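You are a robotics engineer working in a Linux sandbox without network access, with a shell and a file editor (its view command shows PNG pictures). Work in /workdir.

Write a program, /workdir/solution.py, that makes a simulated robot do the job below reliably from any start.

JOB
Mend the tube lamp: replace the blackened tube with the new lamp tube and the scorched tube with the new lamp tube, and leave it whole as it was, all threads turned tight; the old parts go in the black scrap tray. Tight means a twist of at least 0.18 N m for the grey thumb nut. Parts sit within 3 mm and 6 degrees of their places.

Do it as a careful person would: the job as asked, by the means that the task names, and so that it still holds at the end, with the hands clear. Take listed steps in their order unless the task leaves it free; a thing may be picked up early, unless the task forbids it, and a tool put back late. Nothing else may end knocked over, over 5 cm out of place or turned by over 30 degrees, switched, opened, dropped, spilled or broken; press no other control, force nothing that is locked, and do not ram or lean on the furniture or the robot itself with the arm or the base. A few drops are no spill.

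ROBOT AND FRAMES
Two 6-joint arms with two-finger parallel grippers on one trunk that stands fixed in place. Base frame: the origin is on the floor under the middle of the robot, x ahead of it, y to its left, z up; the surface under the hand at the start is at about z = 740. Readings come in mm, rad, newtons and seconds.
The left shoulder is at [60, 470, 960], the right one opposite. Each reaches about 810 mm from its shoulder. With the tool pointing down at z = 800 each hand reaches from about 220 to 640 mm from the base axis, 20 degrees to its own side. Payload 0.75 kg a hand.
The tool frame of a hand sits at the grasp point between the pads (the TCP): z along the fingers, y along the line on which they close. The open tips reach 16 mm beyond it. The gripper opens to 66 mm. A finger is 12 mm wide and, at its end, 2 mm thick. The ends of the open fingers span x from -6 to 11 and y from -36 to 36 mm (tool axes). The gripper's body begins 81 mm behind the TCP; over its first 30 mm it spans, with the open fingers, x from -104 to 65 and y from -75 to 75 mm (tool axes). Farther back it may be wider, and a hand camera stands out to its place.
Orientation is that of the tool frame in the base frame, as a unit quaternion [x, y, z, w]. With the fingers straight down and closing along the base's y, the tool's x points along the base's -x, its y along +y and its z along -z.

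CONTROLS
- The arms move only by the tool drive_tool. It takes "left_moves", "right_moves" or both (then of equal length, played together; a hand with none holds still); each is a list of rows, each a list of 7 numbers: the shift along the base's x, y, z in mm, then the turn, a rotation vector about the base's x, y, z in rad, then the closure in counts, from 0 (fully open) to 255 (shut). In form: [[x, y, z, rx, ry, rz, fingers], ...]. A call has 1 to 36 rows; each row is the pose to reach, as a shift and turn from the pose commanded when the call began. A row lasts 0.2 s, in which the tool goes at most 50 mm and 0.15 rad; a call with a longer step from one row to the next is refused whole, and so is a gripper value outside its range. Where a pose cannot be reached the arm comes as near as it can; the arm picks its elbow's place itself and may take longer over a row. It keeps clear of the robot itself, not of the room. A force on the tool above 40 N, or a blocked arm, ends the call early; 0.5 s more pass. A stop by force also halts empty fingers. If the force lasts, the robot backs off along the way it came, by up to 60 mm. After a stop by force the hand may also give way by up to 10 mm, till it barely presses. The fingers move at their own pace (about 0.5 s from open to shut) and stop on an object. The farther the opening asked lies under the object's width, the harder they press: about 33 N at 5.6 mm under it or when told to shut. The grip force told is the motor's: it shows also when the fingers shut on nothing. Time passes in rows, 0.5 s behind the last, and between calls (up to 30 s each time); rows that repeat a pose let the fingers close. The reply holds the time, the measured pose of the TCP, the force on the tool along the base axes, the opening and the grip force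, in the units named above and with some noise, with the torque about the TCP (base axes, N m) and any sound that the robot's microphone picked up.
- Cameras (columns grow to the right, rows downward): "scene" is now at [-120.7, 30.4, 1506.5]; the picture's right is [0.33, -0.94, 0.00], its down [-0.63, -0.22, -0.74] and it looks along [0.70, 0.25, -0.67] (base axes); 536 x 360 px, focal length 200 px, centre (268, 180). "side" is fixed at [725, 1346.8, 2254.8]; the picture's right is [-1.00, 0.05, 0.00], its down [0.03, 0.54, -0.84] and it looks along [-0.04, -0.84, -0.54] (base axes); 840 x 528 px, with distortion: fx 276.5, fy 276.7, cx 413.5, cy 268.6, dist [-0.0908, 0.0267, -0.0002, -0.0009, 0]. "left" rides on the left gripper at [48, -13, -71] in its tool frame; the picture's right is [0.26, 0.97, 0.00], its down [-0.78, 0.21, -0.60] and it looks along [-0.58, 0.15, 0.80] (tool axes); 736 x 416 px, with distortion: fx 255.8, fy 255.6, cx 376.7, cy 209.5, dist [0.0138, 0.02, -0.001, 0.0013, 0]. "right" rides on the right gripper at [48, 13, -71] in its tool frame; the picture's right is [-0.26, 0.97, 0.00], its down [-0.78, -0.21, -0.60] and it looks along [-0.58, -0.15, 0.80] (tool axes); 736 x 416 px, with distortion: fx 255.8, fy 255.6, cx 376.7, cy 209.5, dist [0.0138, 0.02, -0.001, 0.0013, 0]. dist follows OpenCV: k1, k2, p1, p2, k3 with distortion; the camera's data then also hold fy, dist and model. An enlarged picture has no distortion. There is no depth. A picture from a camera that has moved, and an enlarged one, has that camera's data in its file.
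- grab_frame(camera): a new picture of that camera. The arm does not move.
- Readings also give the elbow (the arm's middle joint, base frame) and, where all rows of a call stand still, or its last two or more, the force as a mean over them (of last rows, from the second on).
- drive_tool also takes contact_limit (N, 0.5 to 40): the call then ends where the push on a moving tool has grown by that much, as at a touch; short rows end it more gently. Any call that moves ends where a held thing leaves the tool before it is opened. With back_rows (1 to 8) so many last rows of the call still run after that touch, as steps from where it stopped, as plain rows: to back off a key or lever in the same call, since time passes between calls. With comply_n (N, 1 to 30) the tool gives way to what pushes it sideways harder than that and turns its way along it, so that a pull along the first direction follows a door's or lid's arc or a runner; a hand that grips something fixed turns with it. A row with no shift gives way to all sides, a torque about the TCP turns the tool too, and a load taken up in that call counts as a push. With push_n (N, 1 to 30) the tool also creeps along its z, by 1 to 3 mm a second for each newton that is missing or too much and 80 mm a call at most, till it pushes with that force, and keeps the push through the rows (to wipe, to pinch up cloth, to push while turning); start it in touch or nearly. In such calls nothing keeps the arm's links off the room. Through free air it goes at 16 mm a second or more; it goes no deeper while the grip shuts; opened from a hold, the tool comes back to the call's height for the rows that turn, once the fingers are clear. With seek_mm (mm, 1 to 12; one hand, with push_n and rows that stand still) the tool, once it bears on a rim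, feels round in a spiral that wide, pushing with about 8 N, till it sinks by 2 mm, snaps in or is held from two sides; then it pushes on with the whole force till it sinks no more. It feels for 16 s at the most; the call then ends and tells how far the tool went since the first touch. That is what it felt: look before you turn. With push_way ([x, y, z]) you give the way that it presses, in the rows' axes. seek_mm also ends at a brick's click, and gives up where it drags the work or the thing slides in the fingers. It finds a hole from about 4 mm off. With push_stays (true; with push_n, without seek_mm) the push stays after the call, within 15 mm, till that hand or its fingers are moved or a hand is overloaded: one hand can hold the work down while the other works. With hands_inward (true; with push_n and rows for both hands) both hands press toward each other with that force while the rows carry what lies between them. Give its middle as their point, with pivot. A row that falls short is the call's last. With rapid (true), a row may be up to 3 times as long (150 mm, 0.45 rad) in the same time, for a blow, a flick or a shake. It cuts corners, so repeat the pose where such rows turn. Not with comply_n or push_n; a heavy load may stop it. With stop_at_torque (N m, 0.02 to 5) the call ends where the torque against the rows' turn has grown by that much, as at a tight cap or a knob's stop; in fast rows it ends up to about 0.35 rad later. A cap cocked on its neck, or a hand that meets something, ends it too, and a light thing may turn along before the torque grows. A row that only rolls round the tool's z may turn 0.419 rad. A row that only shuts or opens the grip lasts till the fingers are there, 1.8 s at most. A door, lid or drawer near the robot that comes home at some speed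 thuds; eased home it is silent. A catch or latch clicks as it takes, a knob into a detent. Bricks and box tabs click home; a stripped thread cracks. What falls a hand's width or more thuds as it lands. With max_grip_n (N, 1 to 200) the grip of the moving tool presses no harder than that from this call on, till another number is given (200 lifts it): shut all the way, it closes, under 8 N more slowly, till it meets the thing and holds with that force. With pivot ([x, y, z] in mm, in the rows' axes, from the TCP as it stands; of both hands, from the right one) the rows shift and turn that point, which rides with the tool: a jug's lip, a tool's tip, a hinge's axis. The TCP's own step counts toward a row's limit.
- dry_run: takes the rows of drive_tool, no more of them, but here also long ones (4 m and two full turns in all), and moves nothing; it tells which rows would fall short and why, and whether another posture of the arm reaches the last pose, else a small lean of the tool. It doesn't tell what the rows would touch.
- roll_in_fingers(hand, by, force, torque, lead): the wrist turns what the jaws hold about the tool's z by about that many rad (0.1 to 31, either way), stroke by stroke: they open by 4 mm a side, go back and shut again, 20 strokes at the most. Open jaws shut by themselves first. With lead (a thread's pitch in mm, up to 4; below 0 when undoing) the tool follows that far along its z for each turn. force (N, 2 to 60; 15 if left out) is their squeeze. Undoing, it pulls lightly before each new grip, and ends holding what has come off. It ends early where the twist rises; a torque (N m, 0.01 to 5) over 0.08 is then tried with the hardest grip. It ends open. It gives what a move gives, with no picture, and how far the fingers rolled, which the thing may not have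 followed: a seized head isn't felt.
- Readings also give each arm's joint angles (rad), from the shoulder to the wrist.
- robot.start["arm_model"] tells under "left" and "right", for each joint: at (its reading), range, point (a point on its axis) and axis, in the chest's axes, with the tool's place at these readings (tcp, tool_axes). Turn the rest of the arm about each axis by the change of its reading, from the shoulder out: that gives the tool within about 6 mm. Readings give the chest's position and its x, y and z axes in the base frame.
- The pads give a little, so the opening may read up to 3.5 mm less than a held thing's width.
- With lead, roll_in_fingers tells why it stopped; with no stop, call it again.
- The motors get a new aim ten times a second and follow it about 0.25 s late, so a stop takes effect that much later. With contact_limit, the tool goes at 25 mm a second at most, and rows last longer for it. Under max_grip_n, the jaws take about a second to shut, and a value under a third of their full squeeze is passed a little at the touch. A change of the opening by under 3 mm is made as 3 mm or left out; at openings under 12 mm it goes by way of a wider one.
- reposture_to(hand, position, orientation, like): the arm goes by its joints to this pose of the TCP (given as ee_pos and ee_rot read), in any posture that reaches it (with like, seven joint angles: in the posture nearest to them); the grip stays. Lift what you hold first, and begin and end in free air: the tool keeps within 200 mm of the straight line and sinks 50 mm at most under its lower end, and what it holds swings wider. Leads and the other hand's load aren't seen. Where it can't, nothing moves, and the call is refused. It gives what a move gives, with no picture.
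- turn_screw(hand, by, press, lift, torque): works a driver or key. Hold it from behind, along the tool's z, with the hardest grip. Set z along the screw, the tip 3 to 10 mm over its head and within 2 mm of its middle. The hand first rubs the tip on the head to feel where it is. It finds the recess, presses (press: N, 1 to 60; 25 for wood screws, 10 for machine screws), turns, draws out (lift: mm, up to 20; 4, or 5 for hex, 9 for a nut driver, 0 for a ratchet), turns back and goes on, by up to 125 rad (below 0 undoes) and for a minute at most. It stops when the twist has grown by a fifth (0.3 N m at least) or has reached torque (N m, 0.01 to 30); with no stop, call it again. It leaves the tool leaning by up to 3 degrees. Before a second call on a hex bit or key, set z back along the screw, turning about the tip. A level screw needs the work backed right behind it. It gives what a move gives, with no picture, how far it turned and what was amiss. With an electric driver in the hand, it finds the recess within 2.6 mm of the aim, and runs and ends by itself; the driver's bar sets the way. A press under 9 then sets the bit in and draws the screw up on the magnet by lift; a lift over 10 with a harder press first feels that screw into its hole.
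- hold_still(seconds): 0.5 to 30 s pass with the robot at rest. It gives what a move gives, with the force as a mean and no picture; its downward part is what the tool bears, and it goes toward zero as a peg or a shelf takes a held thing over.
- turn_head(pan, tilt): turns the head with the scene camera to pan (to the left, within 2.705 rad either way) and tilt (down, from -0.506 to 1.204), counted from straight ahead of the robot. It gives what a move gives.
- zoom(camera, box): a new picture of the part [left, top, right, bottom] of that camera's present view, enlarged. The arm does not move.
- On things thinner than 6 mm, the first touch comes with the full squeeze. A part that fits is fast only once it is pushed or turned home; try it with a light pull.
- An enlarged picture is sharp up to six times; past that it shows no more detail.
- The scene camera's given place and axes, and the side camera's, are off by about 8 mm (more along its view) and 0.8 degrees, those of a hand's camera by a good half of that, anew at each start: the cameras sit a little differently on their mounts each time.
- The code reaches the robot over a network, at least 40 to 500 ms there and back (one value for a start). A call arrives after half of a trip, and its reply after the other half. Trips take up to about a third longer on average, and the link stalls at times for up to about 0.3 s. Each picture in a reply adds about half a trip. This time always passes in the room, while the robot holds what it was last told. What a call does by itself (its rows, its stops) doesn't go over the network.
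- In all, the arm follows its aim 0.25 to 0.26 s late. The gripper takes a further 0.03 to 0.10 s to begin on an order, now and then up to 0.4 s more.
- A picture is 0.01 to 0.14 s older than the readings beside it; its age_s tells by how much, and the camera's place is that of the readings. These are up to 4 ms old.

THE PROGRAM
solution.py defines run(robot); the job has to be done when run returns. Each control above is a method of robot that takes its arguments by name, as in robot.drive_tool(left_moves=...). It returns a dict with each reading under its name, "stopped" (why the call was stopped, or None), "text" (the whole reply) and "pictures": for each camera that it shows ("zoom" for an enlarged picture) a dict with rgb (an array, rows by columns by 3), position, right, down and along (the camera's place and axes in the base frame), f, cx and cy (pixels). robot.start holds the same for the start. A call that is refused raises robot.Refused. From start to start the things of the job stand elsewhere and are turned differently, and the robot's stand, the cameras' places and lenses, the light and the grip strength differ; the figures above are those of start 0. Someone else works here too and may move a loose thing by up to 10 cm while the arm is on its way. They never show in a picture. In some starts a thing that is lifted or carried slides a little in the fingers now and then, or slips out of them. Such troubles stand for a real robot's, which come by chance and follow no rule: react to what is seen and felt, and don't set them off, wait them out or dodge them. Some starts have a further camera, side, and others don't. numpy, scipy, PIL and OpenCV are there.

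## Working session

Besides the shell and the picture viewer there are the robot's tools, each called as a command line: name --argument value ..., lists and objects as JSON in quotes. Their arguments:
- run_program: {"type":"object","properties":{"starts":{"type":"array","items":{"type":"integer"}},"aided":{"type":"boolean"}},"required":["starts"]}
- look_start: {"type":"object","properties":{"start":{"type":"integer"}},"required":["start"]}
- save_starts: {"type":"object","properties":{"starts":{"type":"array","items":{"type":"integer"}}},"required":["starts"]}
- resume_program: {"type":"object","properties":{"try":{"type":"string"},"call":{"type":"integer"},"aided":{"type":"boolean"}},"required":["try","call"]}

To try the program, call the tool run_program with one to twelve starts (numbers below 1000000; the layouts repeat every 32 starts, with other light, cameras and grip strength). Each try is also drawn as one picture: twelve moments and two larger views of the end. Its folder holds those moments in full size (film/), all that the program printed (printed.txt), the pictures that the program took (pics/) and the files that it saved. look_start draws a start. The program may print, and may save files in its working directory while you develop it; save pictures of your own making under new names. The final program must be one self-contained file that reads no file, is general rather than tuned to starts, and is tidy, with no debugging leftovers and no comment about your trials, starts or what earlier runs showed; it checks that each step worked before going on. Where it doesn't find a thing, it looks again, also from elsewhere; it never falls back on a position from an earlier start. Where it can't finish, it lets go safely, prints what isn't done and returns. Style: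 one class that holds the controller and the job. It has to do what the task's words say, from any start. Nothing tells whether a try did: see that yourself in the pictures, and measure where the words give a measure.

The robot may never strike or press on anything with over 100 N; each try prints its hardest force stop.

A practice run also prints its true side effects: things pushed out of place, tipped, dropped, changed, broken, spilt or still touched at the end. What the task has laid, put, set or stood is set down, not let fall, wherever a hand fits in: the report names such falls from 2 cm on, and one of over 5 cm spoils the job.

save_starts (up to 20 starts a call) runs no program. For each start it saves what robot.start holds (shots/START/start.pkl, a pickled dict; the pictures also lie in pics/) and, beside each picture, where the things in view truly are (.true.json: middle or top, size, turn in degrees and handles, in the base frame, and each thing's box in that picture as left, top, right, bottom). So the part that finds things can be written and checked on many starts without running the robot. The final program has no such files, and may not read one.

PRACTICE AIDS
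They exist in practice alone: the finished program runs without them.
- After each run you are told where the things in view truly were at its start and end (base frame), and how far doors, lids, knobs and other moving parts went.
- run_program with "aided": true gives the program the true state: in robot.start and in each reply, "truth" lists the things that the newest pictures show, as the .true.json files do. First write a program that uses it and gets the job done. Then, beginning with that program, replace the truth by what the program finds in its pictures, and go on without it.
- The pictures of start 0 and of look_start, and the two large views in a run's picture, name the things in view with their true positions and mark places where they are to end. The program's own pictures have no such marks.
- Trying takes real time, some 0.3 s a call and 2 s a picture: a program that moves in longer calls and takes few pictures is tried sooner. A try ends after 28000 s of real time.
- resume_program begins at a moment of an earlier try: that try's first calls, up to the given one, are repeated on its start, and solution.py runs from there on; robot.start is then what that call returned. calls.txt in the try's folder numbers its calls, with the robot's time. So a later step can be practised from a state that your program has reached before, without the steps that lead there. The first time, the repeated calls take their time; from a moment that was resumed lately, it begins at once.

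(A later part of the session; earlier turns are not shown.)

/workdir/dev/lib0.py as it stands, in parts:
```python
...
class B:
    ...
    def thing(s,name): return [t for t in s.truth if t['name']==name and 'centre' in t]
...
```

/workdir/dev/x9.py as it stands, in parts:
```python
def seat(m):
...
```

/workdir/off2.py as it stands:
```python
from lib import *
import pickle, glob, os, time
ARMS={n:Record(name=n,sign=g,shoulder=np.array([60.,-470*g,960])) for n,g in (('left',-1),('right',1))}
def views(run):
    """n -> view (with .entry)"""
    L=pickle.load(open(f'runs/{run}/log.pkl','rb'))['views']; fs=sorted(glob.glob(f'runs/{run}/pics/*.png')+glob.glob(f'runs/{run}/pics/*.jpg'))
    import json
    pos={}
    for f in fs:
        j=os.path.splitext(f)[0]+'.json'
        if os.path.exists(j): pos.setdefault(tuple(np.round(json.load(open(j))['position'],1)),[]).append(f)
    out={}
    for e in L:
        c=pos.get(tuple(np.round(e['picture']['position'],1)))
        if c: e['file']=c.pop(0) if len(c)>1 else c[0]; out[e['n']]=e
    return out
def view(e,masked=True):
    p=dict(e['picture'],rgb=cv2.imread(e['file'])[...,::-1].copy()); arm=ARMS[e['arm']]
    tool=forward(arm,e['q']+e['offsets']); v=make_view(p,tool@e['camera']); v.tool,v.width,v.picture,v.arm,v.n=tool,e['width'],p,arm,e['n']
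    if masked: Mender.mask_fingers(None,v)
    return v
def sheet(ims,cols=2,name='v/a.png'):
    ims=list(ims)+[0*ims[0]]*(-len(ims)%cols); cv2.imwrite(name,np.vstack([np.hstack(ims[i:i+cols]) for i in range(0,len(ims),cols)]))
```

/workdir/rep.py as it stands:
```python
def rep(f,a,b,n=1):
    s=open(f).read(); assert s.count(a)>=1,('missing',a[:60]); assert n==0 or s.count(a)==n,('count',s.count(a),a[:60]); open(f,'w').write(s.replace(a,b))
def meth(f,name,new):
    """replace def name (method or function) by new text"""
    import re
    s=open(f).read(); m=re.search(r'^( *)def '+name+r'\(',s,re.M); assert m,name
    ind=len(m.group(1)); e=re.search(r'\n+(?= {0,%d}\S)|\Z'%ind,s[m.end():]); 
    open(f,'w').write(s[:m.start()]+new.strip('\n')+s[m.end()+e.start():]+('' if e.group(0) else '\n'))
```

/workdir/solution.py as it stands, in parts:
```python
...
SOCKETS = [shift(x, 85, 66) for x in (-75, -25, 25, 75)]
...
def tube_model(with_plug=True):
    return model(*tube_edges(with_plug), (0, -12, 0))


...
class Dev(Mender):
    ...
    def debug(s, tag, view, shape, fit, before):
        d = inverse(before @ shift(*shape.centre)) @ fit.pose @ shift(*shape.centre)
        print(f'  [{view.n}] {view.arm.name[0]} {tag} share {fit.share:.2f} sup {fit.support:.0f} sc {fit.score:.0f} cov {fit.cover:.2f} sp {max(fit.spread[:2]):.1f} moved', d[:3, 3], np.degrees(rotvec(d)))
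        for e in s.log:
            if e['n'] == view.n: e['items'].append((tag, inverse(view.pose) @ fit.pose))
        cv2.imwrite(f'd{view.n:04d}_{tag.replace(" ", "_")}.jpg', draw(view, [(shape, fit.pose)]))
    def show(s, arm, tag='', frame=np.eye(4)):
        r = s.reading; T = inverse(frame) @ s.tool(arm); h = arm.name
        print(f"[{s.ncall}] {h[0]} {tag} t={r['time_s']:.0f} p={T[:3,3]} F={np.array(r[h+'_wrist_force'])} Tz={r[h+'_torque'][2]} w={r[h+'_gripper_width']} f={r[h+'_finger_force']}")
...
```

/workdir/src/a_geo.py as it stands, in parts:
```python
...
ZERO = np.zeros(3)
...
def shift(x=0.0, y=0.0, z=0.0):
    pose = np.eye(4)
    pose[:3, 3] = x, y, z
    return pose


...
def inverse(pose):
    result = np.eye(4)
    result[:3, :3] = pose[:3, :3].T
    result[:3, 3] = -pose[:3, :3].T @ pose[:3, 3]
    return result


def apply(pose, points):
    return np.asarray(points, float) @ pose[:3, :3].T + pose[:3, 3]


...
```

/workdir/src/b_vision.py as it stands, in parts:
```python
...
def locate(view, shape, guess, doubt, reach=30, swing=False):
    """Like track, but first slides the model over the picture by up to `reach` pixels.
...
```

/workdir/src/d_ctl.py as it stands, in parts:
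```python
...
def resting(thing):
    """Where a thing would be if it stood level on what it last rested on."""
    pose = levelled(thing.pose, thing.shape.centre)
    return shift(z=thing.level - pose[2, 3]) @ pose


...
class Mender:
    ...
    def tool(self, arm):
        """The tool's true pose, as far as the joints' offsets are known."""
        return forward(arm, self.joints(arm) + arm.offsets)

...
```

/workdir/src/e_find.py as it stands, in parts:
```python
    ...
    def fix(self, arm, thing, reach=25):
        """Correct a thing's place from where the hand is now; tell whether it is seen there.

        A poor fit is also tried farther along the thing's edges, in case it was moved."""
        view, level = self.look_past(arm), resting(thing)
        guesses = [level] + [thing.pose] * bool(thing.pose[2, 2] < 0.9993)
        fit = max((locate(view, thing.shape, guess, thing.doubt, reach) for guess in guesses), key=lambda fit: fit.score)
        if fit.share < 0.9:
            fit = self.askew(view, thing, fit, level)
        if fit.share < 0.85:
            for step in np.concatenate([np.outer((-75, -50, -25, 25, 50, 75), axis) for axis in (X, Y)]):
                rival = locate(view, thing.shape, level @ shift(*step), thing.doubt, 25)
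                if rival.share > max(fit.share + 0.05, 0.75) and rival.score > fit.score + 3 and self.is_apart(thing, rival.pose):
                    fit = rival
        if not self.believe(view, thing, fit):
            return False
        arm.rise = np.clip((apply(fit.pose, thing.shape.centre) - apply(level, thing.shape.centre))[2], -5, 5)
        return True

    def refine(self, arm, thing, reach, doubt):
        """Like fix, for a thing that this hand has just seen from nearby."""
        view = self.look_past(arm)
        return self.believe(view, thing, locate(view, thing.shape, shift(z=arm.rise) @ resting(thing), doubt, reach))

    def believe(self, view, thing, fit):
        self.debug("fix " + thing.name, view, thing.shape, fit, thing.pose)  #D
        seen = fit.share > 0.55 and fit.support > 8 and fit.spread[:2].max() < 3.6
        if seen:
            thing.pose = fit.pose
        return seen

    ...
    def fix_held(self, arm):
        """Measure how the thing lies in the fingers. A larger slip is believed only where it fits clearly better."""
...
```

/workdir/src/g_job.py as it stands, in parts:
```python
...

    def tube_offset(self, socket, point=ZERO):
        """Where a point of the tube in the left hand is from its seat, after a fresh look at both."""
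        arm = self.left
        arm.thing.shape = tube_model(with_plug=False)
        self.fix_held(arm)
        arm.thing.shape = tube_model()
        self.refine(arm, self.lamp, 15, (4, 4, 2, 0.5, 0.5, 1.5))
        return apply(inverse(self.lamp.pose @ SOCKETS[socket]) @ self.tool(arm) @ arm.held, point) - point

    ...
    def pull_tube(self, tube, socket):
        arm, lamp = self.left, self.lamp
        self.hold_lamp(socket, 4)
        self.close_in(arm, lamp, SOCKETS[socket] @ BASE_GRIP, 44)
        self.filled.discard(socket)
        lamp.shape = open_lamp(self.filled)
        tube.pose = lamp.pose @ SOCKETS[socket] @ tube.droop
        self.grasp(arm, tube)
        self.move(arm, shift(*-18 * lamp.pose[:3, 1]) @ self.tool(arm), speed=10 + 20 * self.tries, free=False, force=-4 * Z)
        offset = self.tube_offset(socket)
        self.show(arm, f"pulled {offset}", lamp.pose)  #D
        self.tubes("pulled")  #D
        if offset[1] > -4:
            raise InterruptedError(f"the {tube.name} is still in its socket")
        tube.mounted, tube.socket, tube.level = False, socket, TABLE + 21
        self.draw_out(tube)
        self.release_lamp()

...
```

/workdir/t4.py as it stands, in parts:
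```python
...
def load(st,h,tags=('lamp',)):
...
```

```bash
cd /workdir; cat > e.py <<'E'
from rep import *
a,b,g,d,e='src/a_geo.py','src/b_vision.py','src/g_job.py','src/d_ctl.py','src/e_find.py'
rep(e,'''        if not self.believe(view, thing, fit):''','''        self.debug("fix " + thing.name, view, thing.shape, fit, thing.pose)  #D
        if not self.believe(thing, fit):''')
rep(e,'''        return self.believe(view, thing, locate(view, thing.shape, shift(z=arm.rise) @ resting(thing), doubt, reach))
''','''        fit = locate(view, thing.shape, shift(z=arm.rise) @ resting(thing), doubt, reach)
        self.debug("refine " + thing.name, view, thing.shape, fit, thing.pose)  #D
        return self.believe(thing, fit)
''')
rep(e,'''    def believe(self, view, thing, fit):
        self.debug("fix " + thing.name, view, thing.shape, fit, thing.pose)  #D
''','''    def believe(self, thing, fit):
        """Take a fit for the thing's place if it is a good one; tell whether it is."""
''')
meth(g,'tube_offset','''    def sight_tube(self):
        """Look afresh at the tube in the left hand, whose plug may be hidden, and at the lamp."""
        arm = self.left
        arm.thing.shape = tube_model(with_plug=False)
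        self.fix_held(arm)
        arm.thing.shape = tube_model()
        self.refine(arm, self.lamp, 15, (4, 4, 2, 0.5, 0.5, 1.5))

    def tube_offset(self, socket, point=ZERO):
        """Where a point of the tube in the left hand is now seen from its seat."""
        self.sight_tube()
        return apply(inverse(self.lamp.pose @ SOCKETS[socket]) @ self.tool(self.left) @ self.left.held, point) - point
''')
rep(g,'''            offset = self.tube_offset(socket)
            self.show(arm, f"push {beyond} {offset}", self.lamp.pose)  #D
''','''            self.sight_tube()
            self.show(arm, f"push {beyond} {(inverse(self.lamp.pose @ SOCKETS[socket]) @ self.tool(arm) @ arm.held)[:3, 3]}", self.lamp.pose)  #D
''')
rep(g,'''        self.tube_offset(socket)
''','''        self.sight_tube()
''',2)
E
python3 e.py; ./mk.sh dev/all.py; python3 chk.py solution.py | grep -v "unused local"
```

```text
undefined STATE restore
unused globals {'time', 'run'}
unused methods {'restore', '__init__', 'mend', 'dump'}
```

run_program --starts '[160,165,167,168,170,172,173,174,175,176,177,179]' --aided true

```text
start 160: the program ran to its end; ended at 1566 s after 788 calls; force stops 0; side effects: none; picture: runs/040_start160/film.png
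truly, at the start (base frame, mm): tube lamp middle [444.0, 79.0, 799.0], turned -109.0 degrees; lamp hood middle [413.0, 90.0, 851.0], turned -109.0 degrees; lamp tube middle [414.0, 632.0, 762.0], turned -89.0 degrees; lamp tube middle [415.0, 574.0, 762.0], turned -89.0 degrees; grey thumb nut middle [452.0, 205.0, 855.0], turned -109.0 degrees; grey thumb nut middle [374.0, -26.0, 855.0], turned -109.0 degrees; black scrap tray top [550.0, -220.0, 744.0], turned -63.0 degrees; black scrap tray middle [550.0, -220.0, 755.0], turned -63.0 degrees
truly, at the end (base frame, mm): tube lamp middle [431.0, 78.0, 799.0], turned -107.0 degrees; lamp hood middle [400.0, 86.0, 851.0], turned -107.0 degrees; grey thumb nut middle [434.0, 204.0, 855.0], turned 34.0 degrees; grey thumb nut middle [365.0, -30.0, 855.0], turned 49.0 degrees; blackened tube middle [543.0, -198.0, 753.0], turned 117.0 degrees; scorched tube middle [566.0, -241.0, 753.0], turned 117.0 degrees; black scrap tray top [550.0, -220.0, 744.0], turned -63.0 degrees; blue tube tray middle [418.0, 603.0, 752.0], turned -89.0 degrees

start 165: the program ran to its end; ended at 1866 s after 960 calls; force stops 0; side effects: none; picture: runs/040_start165/film.png
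truly, at the start (base frame, mm): tube lamp middle [446.0, 111.0, 799.0], turned -72.0 degrees; lamp hood middle [415.0, 101.0, 851.0], turned -72.0 degrees; lamp tube middle [471.0, 531.0, 762.0], turned -74.0 degrees; lamp tube middle [487.0, 476.0, 762.0], turned -74.0 degrees; grey thumb nut middle [376.0, 217.0, 855.0], turned -72.0 degrees; grey thumb nut middle [453.0, -15.0, 855.0], turned -72.0 degrees; black scrap tray top [527.0, -261.0, 744.0], turned -98.0 degrees; black scrap tray middle [527.0, -261.0, 755.0], turned -98.0 degrees; blue tube tray middle [482.0, 504.0, 752.0], turned -74.0 degrees
truly, at the end (base frame, mm): tube lamp middle [443.0, 103.0, 799.0], turned -79.0 degrees; lamp hood middle [411.0, 97.0, 851.0], turned -79.0 degrees; lamp tube middle [418.0, 175.0, 806.0], turned -79.0 degrees; lamp tube middle [437.0, 76.0, 806.0], turned -79.0 degrees; grey thumb nut middle [388.0, 217.0, 855.0], turned 80.0 degrees; grey thumb nut middle [434.0, -23.0, 855.0], turned 81.0 degrees; blackened tube middle [531.0, -236.0, 753.0], turned 82.0 degrees; scorched tube middle [526.0, -285.0, 753.0], turned 83.0 degrees; black scrap tray top [527.0, -261.0, 744.0], turned -98.0 degrees; blue tube tray middle [482.0, 504.0, 752.0], turned -74.0 degrees
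truly, parts that move: pink mailer left inner wall turns from 90 (shut) to 0 (open) degrees: 0 at the start, 0 to 0 on the way, 0 at the end

start 167: the program ran to its end; ended at 1670 s after 833 calls; force stops 1, the hardest at 55 N; side effects: none; picture: runs/040_start167/film.png
truly, at the start (base frame, mm): tube lamp middle [462.0, -77.0, 799.0], turned -89.0 degrees; lamp hood middle [429.0, -78.0, 851.0], turned -89.0 degrees; lamp tube middle [468.0, 530.0, 762.0], turned -107.0 degrees; lamp tube middle [451.0, 474.0, 762.0], turned -107.0 degrees; grey thumb nut middle [427.0, 44.0, 855.0], turned -89.0 degrees; grey thumb nut middle [432.0, -200.0, 855.0], turned -89.0 degrees; black scrap tray top [524.0, -326.0, 744.0], turned -76.0 degrees; black scrap tray middle [524.0, -326.0, 755.0], turned -76.0 degrees
truly, at the end (base frame, mm): tube lamp middle [408.0, 4.0, 799.0], turned -112.0 degrees; lamp hood middle [376.0, 16.0, 851.0], turned -112.0 degrees; grey thumb nut middle [423.0, 129.0, 855.0], turned 28.0 degrees; blackened tube middle [524.0, -305.0, 753.0], turned 104.0 degrees; scorched tube middle [534.0, -352.0, 753.0], turned 105.0 degrees; black scrap tray top [525.0, -326.0, 744.0], turned -76.0 degrees; blue tube tray middle [463.0, 501.0, 752.0], turned -107.0 degrees
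truly, parts that move: pink mailer left inner wall turns from 90 (shut) to 0 (open) degrees: 0 at the start, 0 to 0 on the way, 0 at the end

start 168: the program ran to its end; ended at 1777 s after 842 calls; force stops 0; side effects: none; picture: runs/040_start168/film.png
truly, at the start (base frame, mm): tube lamp middle [380.0, -16.0, 799.0], turned -89.0 degrees; lamp hood middle [347.0, -16.0, 851.0], turned -89.0 degrees; lamp tube middle [428.0, 580.0, 762.0], turned -86.0 degrees; lamp tube middle [433.0, 522.0, 762.0], turned -86.0 degrees; grey thumb nut middle [346.0, 106.0, 855.0], turned -89.0 degrees; grey thumb nut middle [349.0, -138.0, 855.0], turned -89.0 degrees; black scrap tray top [501.0, -245.0, 744.0], turned -89.0 degrees; black scrap tray middle [501.0, -245.0, 755.0], turned -89.0 degrees
truly, at the end (base frame, mm): tube lamp middle [379.0, -14.0, 799.0], turned -91.0 degrees; lamp hood middle [345.0, -14.0, 851.0], turned -91.0 degrees; lamp tube middle [369.0, 61.0, 806.0], turned -91.0 degrees; lamp tube middle [367.0, -39.0, 806.0], turned -91.0 degrees; grey thumb nut middle [343.0, -135.0, 855.0], turned 68.0 degrees; blackened tube middle [506.0, -222.0, 753.0], turned 91.0 degrees; scorched tube middle [506.0, -270.0, 753.0], turned 91.0 degrees; black scrap tray top [501.0, -245.0, 744.0], turned -89.0 degrees; blue tube tray middle [434.0, 551.0, 752.0], turned -86.0 degrees

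start 170: the program ran to its end; ended at 1878 s after 866 calls; force stops 0; side effects: none; picture: runs/040_start170/film.png
truly, at the start (base frame, mm): tube lamp middle [442.0, 81.0, 799.0], turned -94.0 degrees; lamp hood middle [409.0, 84.0, 851.0], turned -94.0 degrees; lamp tube middle [384.0, 483.0, 762.0], turned -95.0 degrees; lamp tube middle [378.0, 425.0, 762.0], turned -95.0 degrees; grey thumb nut middle [419.0, 206.0, 855.0], turned -94.0 degrees; grey thumb nut middle [400.0, -38.0, 855.0], turned -94.0 degrees; black scrap tray top [446.0, -346.0, 744.0], turned -121.0 degrees; black scrap tray middle [446.0, -346.0, 755.0], turned -121.0 degrees; blue tube tray middle [385.0, 454.0, 752.0], turned -95.0 degrees
truly, at the end (base frame, mm): tube lamp middle [444.0, 83.0, 799.0], turned -96.0 degrees; lamp hood middle [411.0, 86.0, 851.0], turned -96.0 degrees; lamp tube middle [441.0, 159.0, 806.0], turned -96.0 degrees; lamp tube middle [430.0, 60.0, 806.0], turned -96.0 degrees; grey thumb nut middle [425.0, 208.0, 855.0], turned 41.0 degrees; grey thumb nut middle [398.0, -34.0, 855.0], turned 32.0 degrees; blackened tube middle [457.0, -322.0, 753.0], turned -121.0 degrees; scorched tube middle [433.0, -367.0, 753.0], turned -120.0 degrees; black scrap tray top [446.0, -346.0, 744.0], turned -121.0 degrees; blue tube tray middle [385.0, 454.0, 752.0], turned -95.0 degrees; black scrap tray middle [446.0, -346.0, 755.0], turned -121.0 degrees
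truly, parts that move: pink mailer left inner wall turns from 90 (shut) to 0 (open) degrees: 0 at the start, 0 to 0 on the way, 0 at the end

start 172: the program ran to its end; ended at 2049 s after 993 calls; force stops 0; side effects: none; picture: runs/040_start172/film.png
truly, at the start (base frame, mm): tube lamp middle [452.0, 67.0, 799.0], turned -101.0 degrees; lamp hood middle [420.0, 73.0, 851.0], turned -101.0 degrees; lamp tube middle [355.0, 536.0, 762.0], turned -105.0 degrees; lamp tube middle [341.0, 480.0, 762.0], turned -105.0 degrees; grey thumb nut middle [443.0, 193.0, 855.0], turned -101.0 degrees; grey thumb nut middle [397.0, -47.0, 855.0], turned -101.0 degrees; black scrap tray top [462.0, -279.0, 744.0], turned -77.0 degrees; black scrap tray middle [462.0, -279.0, 755.0], turned -77.0 degrees
truly, at the end (base frame, mm): tube lamp middle [438.0, 68.0, 799.0], turned -103.0 degrees; lamp hood middle [406.0, 76.0, 851.0], turned -103.0 degrees; lamp tube middle [444.0, 143.0, 806.0], turned -103.0 degrees; lamp tube middle [422.0, 46.0, 806.0], turned -103.0 degrees; grey thumb nut middle [434.0, 194.0, 855.0], turned 33.0 degrees; grey thumb nut middle [379.0, -44.0, 855.0], turned 16.0 degrees; blackened tube middle [460.0, -257.0, 753.0], turned -76.0 degrees; scorched tube middle [471.0, -304.0, 753.0], turned -77.0 degrees; black scrap tray top [462.0, -279.0, 744.0], turned -77.0 degrees; blue tube tray middle [351.0, 507.0, 752.0], turned -104.0 degrees; black scrap tray middle [462.0, -279.0, 755.0], turned -77.0 degrees
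truly, parts that move: pink mailer left inner wall turns from 90 (shut) to 0 (open) degrees: 0 at the start, 0 to 0 on the way, 0 at the end

start 173: the program ran to its end; ended at 1827 s after 882 calls; force stops 0; side effects: none; picture: runs/040_start173/film.png
truly, at the start (base frame, mm): tube lamp middle [420.0, 31.0, 799.0], turned -79.0 degrees; lamp hood middle [388.0, 25.0, 851.0], turned -79.0 degrees; lamp tube middle [443.0, 428.0, 762.0], turned -98.0 degrees; lamp tube middle [435.0, 370.0, 762.0], turned -98.0 degrees; grey thumb nut middle [365.0, 145.0, 855.0], turned -79.0 degrees; grey thumb nut middle [410.0, -95.0, 855.0], turned -79.0 degrees; black scrap tray top [437.0, -354.0, 744.0], turned -72.0 degrees; black scrap tray middle [437.0, -354.0, 755.0], turned -72.0 degrees; blue tube tray middle [443.0, 399.0, 752.0], turned -98.0 degrees; tube lamp leaflet middle [722.0, -116.0, 873.0], turned -95.0 degrees
truly, at the end (base frame, mm): tube lamp middle [422.0, 29.0, 799.0], turned -84.0 degrees; lamp hood middle [389.0, 25.0, 851.0], turned -84.0 degrees; lamp tube middle [404.0, 102.0, 806.0], turned -84.0 degrees; lamp tube middle [414.0, 3.0, 806.0], turned -84.0 degrees; grey thumb nut middle [377.0, 147.0, 855.0], turned 54.0 degrees; grey thumb nut middle [402.0, -96.0, 855.0], turned 65.0 degrees; blackened tube middle [429.0, -333.0, 753.0], turned 108.0 degrees; scorched tube middle [445.0, -378.0, 753.0], turned 108.0 degrees; black scrap tray top [437.0, -354.0, 744.0], turned -72.0 degrees; blue tube tray middle [442.0, 399.0, 752.0], turned -98.0 degrees; black scrap tray middle [437.0, -354.0, 755.0], turned -72.0 degrees
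truly, parts that move: pink mailer left inner wall turns from 90 (shut) to 0 (open) degrees: 0 at the start, 0 to 0 on the way, 0 at the end

start 174: the program ran to its end; ended at 1798 s after 820 calls; force stops 0; side effects: none; picture: runs/040_start174/film.png
truly, at the start (base frame, mm): tube lamp middle [487.0, 156.0, 799.0], turned -85.0 degrees; lamp hood middle [454.0, 153.0, 851.0], turned -85.0 degrees; lamp tube middle [440.0, 623.0, 762.0], turned -65.0 degrees; lamp tube middle [464.0, 571.0, 762.0], turned -65.0 degrees; grey thumb nut middle [444.0, 275.0, 855.0], turned -85.0 degrees; grey thumb nut middle [464.0, 31.0, 855.0], turned -85.0 degrees; black scrap tray top [385.0, -227.0, 744.0], turned -79.0 degrees; black scrap tray middle [385.0, -227.0, 755.0], turned -79.0 degrees
truly, at the end (base frame, mm): tube lamp middle [485.0, 155.0, 799.0], turned -88.0 degrees; lamp hood middle [452.0, 153.0, 851.0], turned -88.0 degrees; lamp tube middle [472.0, 230.0, 806.0], turned -88.0 degrees; lamp tube middle [475.0, 130.0, 806.0], turned -88.0 degrees; grey thumb nut middle [449.0, 276.0, 855.0], turned 66.0 degrees; grey thumb nut middle [456.0, 32.0, 855.0], turned 51.0 degrees; blackened tube middle [383.0, -206.0, 753.0], turned -79.0 degrees; scorched tube middle [391.0, -254.0, 753.0], turned -78.0 degrees; black scrap tray top [385.0, -227.0, 744.0], turned -79.0 degrees; blue tube tray middle [455.0, 599.0, 752.0], turned -65.0 degrees
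truly, parts that move: pink mailer left inner wall turns from 90 (shut) to 0 (open) degrees: 0 at the start, 0 to 0 on the way, 0 at the end

start 175: the program ran to its end; ended at 1494 s after 771 calls; force stops 0; side effects: none; picture: runs/040_start175/film.png
truly, at the start (base frame, mm): tube lamp middle [432.0, 109.0, 799.0], turned -106.0 degrees; lamp hood middle [400.0, 118.0, 851.0], turned -106.0 degrees; lamp tube middle [413.0, 574.0, 762.0], turned -97.0 degrees; lamp tube middle [406.0, 516.0, 762.0], turned -97.0 degrees; grey thumb nut middle [434.0, 235.0, 855.0], turned -106.0 degrees; grey thumb nut middle [365.0, 1.0, 855.0], turned -106.0 degrees; black scrap tray top [486.0, -213.0, 744.0], turned -66.0 degrees; black scrap tray middle [486.0, -213.0, 755.0], turned -66.0 degrees; blue tube tray middle [413.0, 545.0, 752.0], turned -97.0 degrees; tube lamp leaflet middle [775.0, 167.0, 873.0], turned -77.0 degrees
truly, at the end (base frame, mm): tube lamp middle [421.0, 114.0, 799.0], turned -107.0 degrees; lamp hood middle [390.0, 123.0, 851.0], turned -107.0 degrees; lamp tube middle [432.0, 189.0, 806.0], turned -107.0 degrees; lamp tube middle [402.0, 94.0, 806.0], turned -107.0 degrees; grey thumb nut middle [425.0, 240.0, 855.0], turned 36.0 degrees; grey thumb nut middle [353.0, 7.0, 855.0], turned 26.0 degrees; blackened tube middle [479.0, -191.0, 753.0], turned 114.0 degrees; scorched tube middle [500.0, -235.0, 753.0], turned 114.0 degrees; black scrap tray top [486.0, -213.0, 744.0], turned -66.0 degrees; blue tube tray middle [413.0, 544.0, 752.0], turned -97.0 degrees

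start 176: the program ran to its end; ended at 1814 s after 815 calls; force stops 0; side effects: none; picture: runs/040_start176/film.png
truly, at the start (base frame, mm): tube lamp middle [432.0, 111.0, 799.0], turned -125.0 degrees; lamp hood middle [405.0, 130.0, 851.0], turned -125.0 degrees; lamp tube middle [452.0, 671.0, 762.0], turned -92.0 degrees; lamp tube middle [451.0, 613.0, 762.0], turned -92.0 degrees; grey thumb nut middle [475.0, 230.0, 855.0], turned -125.0 degrees; grey thumb nut middle [335.0, 30.0, 855.0], turned -125.0 degrees; black scrap tray top [417.0, -186.0, 744.0], turned -65.0 degrees; black scrap tray middle [417.0, -186.0, 755.0], turned -65.0 degrees
truly, at the end (base frame, mm): tube lamp middle [435.0, 117.0, 799.0], turned -123.0 degrees; lamp hood middle [407.0, 134.0, 851.0], turned -123.0 degrees; lamp tube middle [466.0, 186.0, 806.0], turned -123.0 degrees; lamp tube middle [412.0, 102.0, 806.0], turned -123.0 degrees; grey thumb nut middle [341.0, 32.0, 855.0], turned 16.0 degrees; blackened tube middle [411.0, -166.0, 753.0], turned 115.0 degrees; scorched tube middle [434.0, -207.0, 753.0], turned 116.0 degrees; black scrap tray top [417.0, -186.0, 744.0], turned -65.0 degrees; blue tube tray middle [455.0, 642.0, 752.0], turned -92.0 degrees
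truly, parts that move: pink mailer left inner wall turns from 90 (shut) to 0 (open) degrees: 0 at the start, 0 to 0 on the way, 0 at the end

start 177: the program ran to its end; ended at 1959 s after 877 calls; force stops 0; side effects: none; picture: runs/040_start177/film.png
truly, at the start (base frame, mm): tube lamp middle [492.0, 152.0, 799.0], turned -77.0 degrees; lamp hood middle [460.0, 145.0, 851.0], turned -77.0 degrees; lamp tube middle [469.0, 522.0, 762.0], turned -91.0 degrees; lamp tube middle [468.0, 464.0, 762.0], turned -91.0 degrees; grey thumb nut middle [433.0, 264.0, 855.0], turned -77.0 degrees; grey thumb nut middle [488.0, 26.0, 855.0], turned -77.0 degrees; black scrap tray top [392.0, -311.0, 744.0], turned -93.0 degrees; black scrap tray middle [392.0, -311.0, 755.0], turned -93.0 degrees; blue tube tray middle [472.0, 493.0, 752.0], turned -91.0 degrees
truly, at the end (base frame, mm): tube lamp middle [493.0, 150.0, 799.0], turned -82.0 degrees; lamp hood middle [460.0, 145.0, 851.0], turned -82.0 degrees; lamp tube middle [471.0, 222.0, 806.0], turned -82.0 degrees; lamp tube middle [486.0, 123.0, 806.0], turned -82.0 degrees; grey thumb nut middle [443.0, 266.0, 855.0], turned 61.0 degrees; grey thumb nut middle [478.0, 24.0, 855.0], turned 42.0 degrees; blackened tube middle [413.0, -288.0, 753.0], turned -95.0 degrees; scorched tube middle [387.0, -337.0, 753.0], turned -94.0 degrees; black scrap tray top [392.0, -311.0, 744.0], turned -93.0 degrees; blue tube tray middle [472.0, 493.0, 752.0], turned -91.0 degrees; black scrap tray middle [392.0, -311.0, 755.0], turned -93.0 degrees
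truly, parts that move: pink mailer left inner wall turns from 90 (shut) to 0 (open) degrees: 0 at the start, 0 to 0 on the way, 0 at the end

start 179: the program ran to its end; ended at 1135 s after 556 calls; force stops 8, the hardest at 40 N; side effects: none; picture: runs/040_start179/film.png
truly, at the start (base frame, mm): tube lamp middle [458.0, 93.0, 799.0], turned -118.0 degrees; lamp hood middle [428.0, 108.0, 851.0], turned -118.0 degrees; lamp tube middle [423.0, 583.0, 762.0], turned -106.0 degrees; lamp tube middle [407.0, 527.0, 762.0], turned -106.0 degrees; grey thumb nut middle [485.0, 216.0, 855.0], turned -118.0 degrees; grey thumb nut middle [372.0, 0.0, 855.0], turned -118.0 degrees; black scrap tray top [401.0, -174.0, 744.0], turned -99.0 degrees; black scrap tray middle [401.0, -174.0, 755.0], turned -99.0 degrees
truly, at the end (base frame, mm): tube lamp middle [358.0, 178.0, 799.0], turned -116.0 degrees; lamp reflector middle [624.0, -223.0, 750.0], turned -89.0 degrees; lamp hood middle [594.0, 366.0, 763.0], turned -119.0 degrees; lamp tube middle [380.0, 250.0, 806.0], turned -116.0 degrees; lamp tube middle [358.0, 205.0, 806.0], turned -116.0 degrees; lamp tube middle [407.0, 527.0, 762.0], turned -106.0 degrees; lamp tube middle [396.0, -190.0, 768.0], turned -97.0 degrees; grey thumb nut middle [433.0, 394.0, 747.0], turned -99.0 degrees; grey thumb nut middle [423.0, -305.0, 747.0], turned -151.0 degrees; blackened tube middle [404.0, -146.0, 753.0], turned 82.0 degrees; scorched tube middle [446.0, -190.0, 767.0], turned 84.0 degrees; black scrap tray top [402.0, -173.0, 744.0], turned -99.0 degrees; blue tube tray middle [418.0, 554.0, 752.0], turned -106.0 degrees
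truly, parts that move: pink mailer left inner wall turns from 90 (shut) to 0 (open) degrees: 0 at the start, 0 to 0 on the way, 0 at the end
```

```bash
cd /workdir; for d in runs/040_start*; do echo $d; grep -E "Trying|mended|Stopped|While" $d/out.txt | cut -c1-120 | uniq -c; done; tail -30 runs/040_start167/out.txt | cut -c1-200
```

```text
runs/040_start160
      1 The lamp is mended.
runs/040_start165
      1 Trying again: the hood doesn't go down
      1 Trying again: the nut has gone from its place
      1 The lamp is mended.
runs/040_start167
      1 Trying again: the robot refused drive_tool (row 1 steps farther than a row can; nothing moved)
      1 Trying again: the right arm was stopped
      4 Trying again: the fingers don't get round the lamp
      1 Stopped because a step failed six times. Not done: close the lamp; put the lamp back in its place.
runs/040_start168
      1 Trying again: the reflector doesn't sit in its place
      1 The lamp is mended.
runs/040_start170
      1 Trying again: the reflector doesn't sit in its place
      1 The lamp is mended.
runs/040_start172
      1 Trying again: the hood slipped out of the fingers
      2 Trying again: the reflector doesn't sit in its place
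      1 The lamp is mended.
runs/040_start173
      1 Trying again: the fingers don't get round the reflector
      1 Trying again: the nut has gone from its place
      1 The lamp is mended.
runs/040_start174
      1 The lamp is mended.
runs/040_start175
      1 The lamp is mended.
runs/040_start176
      1 The lamp is mended.
runs/040_start177
      1 Trying again: the hood doesn't go down
      1 The lamp is mended.
runs/040_start179
      1 Trying again: the scorched tube doesn't lie in the scrap tray
      4 Trying again: the left arm was stopped
      1 Trying again: the scorched tube doesn't lie in the scrap tray
      1 Stopped because a step failed six times. Not done: change the tubes; close the lamp; put the lamp back in its place.
  [754] r fix lamp share 0.92 sup 194 sc 128 cov 0.56 sp 0.1 moved [ 0.   0.2 -0.3] [ 0.1 -0.1 -0. ]
[760] r closed in t=1555 p=[-2.7 -0.6 -4.8] F=[-5.9 -6.9 10.7] Tz=-0.01 w=44.2 f=0.2
Trying again: the fingers don't get round the lamp
  [771] r fix lamp share 0.90 sup 212 sc 141 cov 0.63 sp 0.2 moved [0.2 0.2 0.4] [-0.1  0.1 -0. ]
  [773] r fix lamp share 0.96 sup 208 sc 146 cov 0.59 sp 0.1 moved [ 0.1 -0.3 -0.1] [ 0.1 -0.1 -0. ]
  [775] r fix lamp share 0.90 sup 186 sc 123 cov 0.54 sp 0.1 moved [-0.3  0.1 -0.1] [ 0.  -0.   0.1]
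[781] r closed in t=1588 p=[-0.6  2.6 -4.3] F=[-3.1  0.7 15.8] Tz=-0.04 w=44.6 f=1.7
Trying again: the fingers don't get round the lamp
  [792] r fix lamp share 0.90 sup 210 sc 143 cov 0.62 sp 0.2 moved [0.2 0.5 0.4] [-0.   0.2 -0.1]
  [794] r fix lamp share 0.96 sup 208 sc 144 cov 0.58 sp 0.1 moved [ 0.1 -0.4 -0.2] [ 0.1 -0.1  0. ]
  [796] r fix lamp share 0.92 sup 188 sc 123 cov 0.55 sp 0.1 moved [-0.3  0.1 -0.2] [-0.1 -0.   0.1]
[802] r closed in t=1620 p=[-0.8  1.9 -4.5] F=[-3.2 -1.2 17.5] Tz=0.02 w=44.6 f=1.6
Trying again: the fingers don't get round the lamp
  [813] r fix lamp share 0.90 sup 211 sc 144 cov 0.62 sp 0.2 moved [ 0.3 -0.   0.2] [-0.   0.1 -0.1]
  [815] r fix lamp share 0.96 sup 211 sc 147 cov 0.59 sp 0.1 moved [ 0.1 -0.2 -0.1] [ 0.2 -0.1  0.1]
  [817] r fix lamp share 0.91 sup 188 sc 124 cov 0.55 sp 0.1 moved [-0.5  0.2 -0. ] [-0.1  0.1  0. ]
[823] r closed in t=1653 p=[-0.6  1.1 -4.1] F=[-5.  -5.3 22.2] Tz=0.14 w=44.2 f=0.7
Trying again: the fingers don't get round the lamp
Traceback (most recent call last):
  File "solution.py", line 2062, in mend
    step()
    ~~~~^^
  File "solution.py", line 2041, in close_up
    self.attempt(self.refit_nut, nut)
    ~~~~~~~~~~~~^^^^^^^^^^^^^^^^^^^^^
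  File "solution.py", line 2010, in attempt
    raise RuntimeError("a step failed six times")
RuntimeError: a step failed six times
Stopped because a step failed six times. Not done: close the lamp; put the lamp back in its place.
ALL DONE
```

```bash
cd /workdir; n=$(grep -n "Trying" runs/040_start179/out.txt | head -1 | cut -d: -f1); sed -n "$((n-8)),\$p" runs/040_start179/out.txt | cut -c1-230 | head -80; grep -E "^plan|holder|holding" runs/040_start179/out.txt | cut -c1-150
```

```text
  [407] r offered share 0.91 sup 109 sc 74 cov 0.79 sp 1.2 moved [-0.   1.1  0.6] [0.  0.3 0.1]
[410] r at glass t=850 p=[ 0.9 -0.4 -0.2] F=[ 1.9  1.8 -2.8] Tz=0.16 w=56.1 f=0.1
  [415] r held scorched tube share 0.86 sup 77 sc 50 cov 0.53 sp 1.0 moved [ 0.1  0.5 -0.2] [-0.7  0.   0.2]
  [417] r find scrap tray share 0.82 sup 58 sc 30 cov 0.62 sp 3.6 moved [-3.2 41.8  4.1] [ 1.2 -5.4  0.2]
  [419] r held scorched tube share 0.81 sup 73 sc 44 cov 0.51 sp 1.0 moved [0.1 0.5 0. ] [-0.5  0.3  0.1]
[421] r down 1 t=884 p=[-5.4  2.8 -8.3] F=[-3.  -2.7 17.8] Tz=-0.08 w=26.4 f=16.5
  [427] r find scrap tray share 0.96 sup 94 sc 70 cov 0.94 sp 0.6 moved [  2.5 -42.4  -3.7] [-0.9  5.6 -0.3]
   in the tray [ 18.9 -32.   28.   18.1 120.9  32. ]
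Trying again: the scorched tube doesn't lie in the scrap tray
  [437] r find scorched tube share 0.96 sup 98 sc 73 cov 0.61 sp 1.9 moved [185.3 -58.2 -71. ] [  26.2 -172.4   -0.9]
  [441] l fix scorched tube share 0.90 sup 72 sc 47 cov 0.51 sp 1.0 moved [-10.7  -3.9 -14.5] [-6.3  0.   1.5]
  [443] l fix scorched tube share 0.91 sup 77 sc 54 cov 0.54 sp 0.8 moved [-0.2  0.7 -0.5] [ 0.1 -0.1 -0.2]
  [445] l fix scorched tube share 0.86 sup 67 sc 40 cov 0.44 sp 0.5 moved [ 0.5 -0.6  0.6] [ 0.2 -0.3 -0.1]
  [447] l fix scorched tube share 0.87 sup 65 sc 36 cov 0.45 sp 0.7 moved [-0.2 -0.5  0.7] [ 3.1 -1.3 -0.5]
[449] l closed in t=936 p=[-0.4  1.7  0.4] F=[  9.2 -10.6  -2.5] Tz=0.02 w=43.7 f=0.0
[450] l grasped scorched tube t=938 p=[ -0.4 -13.9  10.8] F=[ 9.6 -9.8 -0.6] Tz=-0.01 w=31.0 f=33.7
      loose 26.1 0.78 tight 19.2 0.71
  [452] l held scorched tube share 0.78 sup 44 sc 26 cov 0.30 sp 0.7 moved [ 0.1 -1.  -0.2] [ 4.6 -0.8 -0.8]
    <455> stopped in row 7 (left hand): the arm was blocked; the commanded pose is now the measured one
Trying again: the left arm was stopped
    <459> stopped in row 7 (left hand): the force on the tool passed its limit at 40 N (the readings are from after the stop); the commanded pose is now the measured one
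    <469> stopped in row 7 (left hand): the force on the tool passed its limit at 40 N (the readings are from after the stop); the commanded pose is now the measured one
Trying again: the left arm was stopped
    <473> stopped in row 6 (left hand): the force on the tool passed its limit at 40 N (the readings are from after the stop); the commanded pose is now the measured one
    <483> stopped in row 6 (left hand): the force on the tool passed its limit at 40 N (the readings are from after the stop); the commanded pose is now the measured one
Trying again: the left arm was stopped
    <487> stopped in row 6 (left hand): the force on the tool passed its limit at 40 N (the readings are from after the stop); the commanded pose is now the measured one
    <497> heard: pop stopped in row 6 (left hand): the force on the tool passed its limit at 40 N (the readings are from after the stop); the commanded pose is now the measured one
Trying again: the left arm was stopped
    <500> stopped (left hand): the force on the tool passed its limit at 40 N (the readings are from after the stop); the commanded pose is now the measured one
    <501> stopped in row 7 (left hand): the force on the tool passed its limit at 40 N (the readings are from after the stop); the commanded pose is now the measured one
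      loose 35.4 0.95 tight 8.3 0.60
  [515] l held scorched tube share 0.95 sup 55 sc 35 cov 0.39 sp 0.6 moved [ 0.4  1.5 -6.3] [-1.6 -1.2 -0.2]
  [517] r offered share 0.82 sup 94 sc 61 cov 0.72 sp 2.2 moved [-0.2 -2.6 -3.4] [ 3.6  0.2 -0.1]
  [519] r offered share 0.82 sup 96 sc 60 cov 0.71 sp 1.3 moved [0.2 0.9 1. ] [ 0.1 -0.4 -0.1]
[523] r at glass t=1060 p=[-2.2  1.   0.6] F=[-4.9 -3.2 -3. ] Tz=-0.19 w=55.5 f=0.0
      loose 49.9 0.89 tight 48.2 0.89
  [528] r held scorched tube share 0.89 sup 77 sc 48 cov 0.53 sp 0.9 moved [-0.1 -0.8  0.3] [-0.9 -0.   0.3]
  [534] r find scrap tray share 0.95 sup 56 sc 39 cov 0.71 sp 1.8 moved [-0.5 -1.   1.4] [-0.2 -0.   0.3]
  [537] r held scorched tube share 0.92 sup 81 sc 53 cov 0.56 sp 1.0 moved [0.3 0.6 0.4] [ 0.3  0.2 -0. ]
[539] r down 1 t=1104 p=[ -4.1  -3.1 -14.5] F=[-10.1  -6.2  29.5] Tz=0.1 w=26.0 f=12.8
  [546] r find scrap tray share 0.95 sup 49 sc 36 cov 0.94 sp 1.0 moved [-0.9 -0.4  0.3] [ 0.4  0.3 -0.2]
   in the tray [ 20.7  78.9  29.2  21.5 -74.1  29.4]
Trying again: the scorched tube doesn't lie in the scrap tray
Traceback (most recent call last):
  File "solution.py", line 2062, in mend
    step()
    ~~~~^^
  File "solution.py", line 2030, in change_tubes
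    self.attempt(self.discard_tube, old, socket, lane)
    ~~~~~~~~~~~~^^^^^^^^^^^^^^^^^^^^^^^^^^^^^^^^^^^^^^
  File "solution.py", line 2010, in attempt
    raise RuntimeError("a step failed six times")
RuntimeError: a step failed six times
Stopped because a step failed six times. Not done: change the tubes; close the lamp; put the lamp back in its place.
ALL DONE
plan None [600. 360.] 31.968997955322266 0.9845008850097656
holder 0 [ 37. 125.] (0, 40, 0) 30.0 0.22
[255] r holding t=543 p=[-1.2  0.3  0.4] F=[-5.6  1.  24. ] Tz=-0.02 w=0.0 f=26.1
holder 0 [ 37. 133.] (0, 40, 0) 34.0 0.23
[327] r holding t=699 p=[-2.2 -0.1  0.6] F=[-0.3 -6.5 28.1] Tz=-0.01 w=0.0 f=23.9
holder 2 [ 79. 118.] (40, 50, 90) 32.0 0.39
[383] r holding t=788 p=[-1.2  1.2  0.3] F=[-11.1  -2.4  23.3] Tz=0.04 w=0.0 f=25.4
```

```bash
cd /workdir; n=$(grep -n "Trying" runs/040_start167/out.txt | head -1 | cut -d: -f1); sed -n "$((n-14)),$((n+22))p" runs/040_start167/out.txt | cut -c1-200; grep -E "^plan" runs/040_start167/out.txt; ls runs/040_start167 | grep -v "^d0"
```

```text
[682] r grasped nut t=1386 p=[ 1.3 -3.  22. ] F=[3.1 0.8 0.1] Tz=-0.02 w=24.8 f=22.3
      loose 13.4 0.85 tight 3.4 0.51
  [684] r held nut share 0.85 sup 29 sc 13 cov 0.69 sp 0.3 moved [ 0.4 -1.   3.7] [-6.2 -0.4  0. ]
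  [687] r fix lamp share 0.84 sup 68 sc 44 cov 0.19 sp 0.3 moved [-0.6 -3.4 -0.7] [-0.1 -0.1 -0. ]
      loose 6.9 0.63 tight 5.0 0.54
  [689] r held nut share 0.54 sup 19 sc 5 cov 0.45 sp 0.5 moved [-3.  -0.7 -0.4] [-0.  -0.1  0. ]
  [690] r refine lamp share 1.00 sup 89 sc 60 cov 0.24 sp 0.3 moved [-0.  -0.1 -0.2] [0.  0.1 0.2]
  [692] r refine lamp share 1.00 sup 76 sc 51 cov 0.21 sp 0.3 moved [0.6 1.4 1.7] [ 0.1 -0.2 -0.3]
[698] r over stud t=1438 p=[ -0.6  10.7 -16.5] F=[-4.5 -4.  -0.8] Tz=0.01 w=24.8 f=23.3
[699] r on stud t=1442 p=[ 0.5 15.5 -6.8] F=[-2.1 -4.2 -0.3] Tz=0.03 w=24.8 f=23.0
    <701> right hand out of reach, approached as far as the arm can: row 1 (row 1: joint 6 at its end (1 is at the shoulder); short by 1.0 mm and 0.122 rad)
[701] r started t=1447 p=[-3.   4.  -8.2] F=[ 1.2  7.8 -1.4] Tz=0.01 w=24.4 f=21.1
    <702> right hand out of reach, approached as far as the arm can: row 3 (row 3: joint 6 at its end (1 is at the shoulder); short by 3.0 mm and 0.105 rad)
[703] r pulled: gap 7.0 short 6.2 share 0.92 54 1.1 t=1448 p=[-3.9 -6.  26.1] F=[-3.   3.   3.7] Tz=0.08 w=24.4 f=21.8
Trying again: the robot refused drive_tool (row 1 steps farther than a row can; nothing moved)
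    <712> right hand out of reach, approached as far as the arm can: row 6 (row 6: joint 4 at its end (1 is at the shoulder); short by 7.0 mm and 0.07 rad)
    <714> right hand out of reach, approached as far as the arm can: row 7 (row 7: joint 4 at its end (1 is at the shoulder); short by 18.0 mm and 0.157 rad)
    <715> right hand out of reach, approached as far as the arm can: row 1 (row 1: joint 4 at its end (1 is at the shoulder); short by 5.0 mm and 0.07 rad)
    <717> right hand out of reach, approached as far as the arm can: row 2 (row 2: joint 6 at its end (1 is at the shoulder); short by 14.0 mm and 0.14 rad)
    <718> right hand out of reach, approached as far as the arm can: row 1 (row 1: joint 6 at its end (1 is at the shoulder); short by 11.0 mm and 0.14 rad)
  [721] r fix lamp share 0.80 sup 4 sc 3 cov 0.01 sp 6.0 moved [-3.  -0.  -1.1] [-0.2  0.1  0.7]
    <722> right hand out of reach, approached as far as the arm can: row 7 (row 7: joint 6 at its end (1 is at the shoulder); short by 8.0 mm and 0.087 rad)
    <726> right hand out of reach, approached as far as the arm can: row 7 (row 7: joint 6 at its end (1 is at the shoulder); short by 10.0 mm and 0.07 rad)
    <729> right hand out of reach, approached as far as the arm can: row 4 (row 4: joint 6 at its end (1 is at the shoulder); short by 14.0 mm and 0.157 rad)
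  [731] r find lamp share 0.74 sup 128 sc 67 cov 0.34 sp 0.6 moved [28.1 12.4 -0.1] [-0.6 -0.8  3.2]
    <732> stopped in row 14 (right hand): the force on the tool passed its limit at 55 N (the readings are from after the stop); the commanded pose is now the measured one
Trying again: the right arm was stopped
  [748] r fix lamp share 0.90 sup 191 sc 124 cov 0.60 sp 0.2 moved [-28.4   0.8  -0.7] [0.3 0.7 1. ]
  [750] r fix lamp share 0.94 sup 220 sc 154 cov 0.63 sp 0.2 moved [-0.2 -0.  -0.3] [0.2 0.1 0. ]
  [752] r fix lamp share 0.92 sup 194 sc 129 cov 0.57 sp 0.1 moved [-0.2 -0.1  0. ] [-0.1 -0.1  0. ]
  [754] r fix lamp share 0.92 sup 194 sc 128 cov 0.56 sp 0.1 moved [ 0.   0.2 -0.3] [ 0.1 -0.1 -0. ]
[760] r closed in t=1555 p=[-2.7 -0.6 -4.8] F=[-5.9 -6.9 10.7] Tz=-0.01 w=44.2 f=0.2
Trying again: the fingers don't get round the lamp
  [771] r fix lamp share 0.90 sup 212 sc 141 cov 0.63 sp 0.2 moved [0.2 0.2 0.4] [-0.1  0.1 -0. ]
  [773] r fix lamp share 0.96 sup 208 sc 146 cov 0.59 sp 0.1 moved [ 0.1 -0.3 -0.1] [ 0.1 -0.1 -0. ]
  [775] r fix lamp share 0.90 sup 186 sc 123 cov 0.54 sp 0.1 moved [-0.3  0.1 -0.1] [ 0.  -0.   0.1]
[781] r closed in t=1588 p=[-0.6  2.6 -4.3] F=[-3.1  0.7 15.8] Tz=-0.04 w=44.6 f=1.7
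plan [-50.  100.    0.    0.    0.   -0.5] [510. 250.] 29.968997955322266 12.201621512443108
plan None [490. 250.] 28.0 16.49574917624659
calls.txt
film
film.png
log.pkl
out.txt
pics
printed.txt
solution.py
state_arrange_bench.pkl
state_black.pkl
state_change_tubes.pkl
state_hood.pkl
state_map_table.pkl
state_nuts.pkl
state_open_up.pkl
state_reflector.pkl
state_scorc.pkl
state_survey.pkl
```

```bash
cd /workdir; cat > t42.py <<'E'
from off2 import *
import sys
np.set_printoptions(precision=2)
run,a,b=sys.argv[1],int(sys.argv[2]),int(sys.argv[3])
L=pickle.load(open(f'runs/{run}/log.pkl','rb'))
for m in L['moves']:
    if a<=m['n']<=b: print(m['n'],m['arm'][0],'q',m['q'],'cmd',m['cmd'],'goal',m['goal'])
print([v['offsets'] for v in L['views'] if v['arm']=='right'][-1])
E
./py t42.py 040_start167 683 722; sed -n '686,706p' runs/040_start167/calls.txt | cut -c1-200; grep -n "joint 6\|out of reach" runs/040_start*/out.txt runs/038_start*/out.txt | grep -v start167 | cut -c1-200 | head -20
```

```text
683 r q [0.5  0.48 1.8  0.2  1.16 1.44] cmd [0.61 0.39 1.88 0.02 1.02 0.76] goal [0.56 0.43 1.89 0.04 1.01 0.76]
686 r q [0.96 0.53 1.3  0.02 1.5  0.81] cmd [ 1.    0.4   1.51 -0.04  1.22 -0.01] goal [ 0.98  0.41  1.49 -0.02  1.24  0.01]
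688 r q [0.97 0.56 1.35 0.03 1.42 0.8 ] cmd [ 1.01  0.4   1.55 -0.04  1.14 -0.01] goal [ 0.99  0.45  1.53 -0.02  1.16  0.01]
693 r q [ 1.02  0.32  1.75 -0.15  0.9  -1.96] cmd [ 0.98  0.42  1.55 -0.01  1.15 -2.95] goal [ 0.99  0.44  1.56 -0.02  1.15 -2.92]
694 r q [ 1.02  0.33  1.74 -0.15  0.91 -1.96] cmd [ 0.98  0.43  1.54 -0.01  1.15 -2.95] goal [ 0.99  0.44  1.56 -0.02  1.15 -2.92]
695 r q [ 1.02  0.33  1.74 -0.15  0.91 -1.97] cmd [ 0.98  0.43  1.54 -0.01  1.16 -2.95] goal [ 0.99  0.44  1.56 -0.02  1.15 -2.92]
696 r q [ 1.02  0.33  1.74 -0.15  0.91 -1.97] cmd [ 0.98  0.43  1.54 -0.    1.16 -2.95] goal [ 0.99  0.44  1.56 -0.02  1.15 -2.92]
697 r q [ 1.01  0.33  1.73 -0.14  0.91 -1.98] cmd [ 0.98  0.43  1.54 -0.    1.16 -2.95] goal [ 0.99  0.44  1.56 -0.02  1.15 -2.92]
698 r q [ 1.01  0.33  1.74 -0.14  0.9  -1.98] cmd [ 0.97  0.43  1.54 -0.    1.16 -2.95] goal [ 0.99  0.44  1.56 -0.02  1.15 -2.92]
699 r q [ 1.    0.35  1.75 -0.15  0.88 -1.97] cmd [ 0.97  0.45  1.55  0.    1.13 -2.96] goal [ 0.99  0.45  1.57 -0.02  1.12 -2.92]
702 r q [0.89 0.29 1.88 0.3  0.69 3.06] cmd [ 1.01  0.44  1.53 -0.04  1.16  2.87] goal [ 0.99  0.44  1.56 -0.02  1.15  2.91]
704 r q [0.89 0.28 1.9  0.32 0.65 3.05] cmd [ 1.01  0.45  1.55 -0.04  1.14  2.87] goal [ 0.99  0.45  1.57 -0.02  1.13  2.91]
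710 l q [-0.35 -0.36  1.93 -0.04  1.58 -0.41] cmd [-0.35 -0.37  1.91 -0.04  1.59 -0.41] goal [-0.35 -0.36  1.93 -0.04  1.58 -0.41]
711 l q [-0.35 -0.36  1.94 -0.04  1.57 -0.41] cmd [-0.35 -0.38  1.94 -0.04  1.56 -0.4 ] goal [-0.35 -0.36  1.94 -0.04  1.57 -0.41]
714 r q [0.9  0.27 2.41 3.05 0.81 1.72] cmd [0.81 0.14 2.36 3.03 0.46 1.37] goal [0.85 0.18 2.38 3.05 0.49 1.37]
716 r q [ 0.42 -0.31  2.32  0.41  0.79  2.8 ] cmd [-0.35 -0.37  1.93 -0.04  1.58 -0.4 ] goal [-0.37 -0.37  1.95 -0.02  1.57 -0.36]
719 r q [0.61 0.01 1.97 0.35 1.08 2.04] cmd [ 1.01  0.38  1.4  -0.04  1.35 -0.03] goal [ 0.99  0.38  1.43 -0.02  1.33  0.01]
[-0.01  0.   -0.01  0.02 -0.   -0.01]
686 1399.7 s drive_tool
687 1399.8 s grab_frame
688 1407.3 s drive_tool
689 1407.4 s grab_frame
690 1408.1 s grab_frame
691 1411.0 s drive_tool
692 1411.0 s grab_frame
693 1415.7 s drive_tool
694 1420.1 s drive_tool
695 1424.5 s drive_tool
696 1429.0 s drive_tool
697 1433.4 s drive_tool
698 1437.8 s drive_tool
699 1442.2 s drive_tool
700 1446.1 s drive_tool
701 1446.9 s drive_tool
702 1448.1 s drive_tool
703 1448.2 s grab_frame
704 1451.8 s drive_tool
705 1453.6 s drive_tool
706 1454.8 s drive_tool
```

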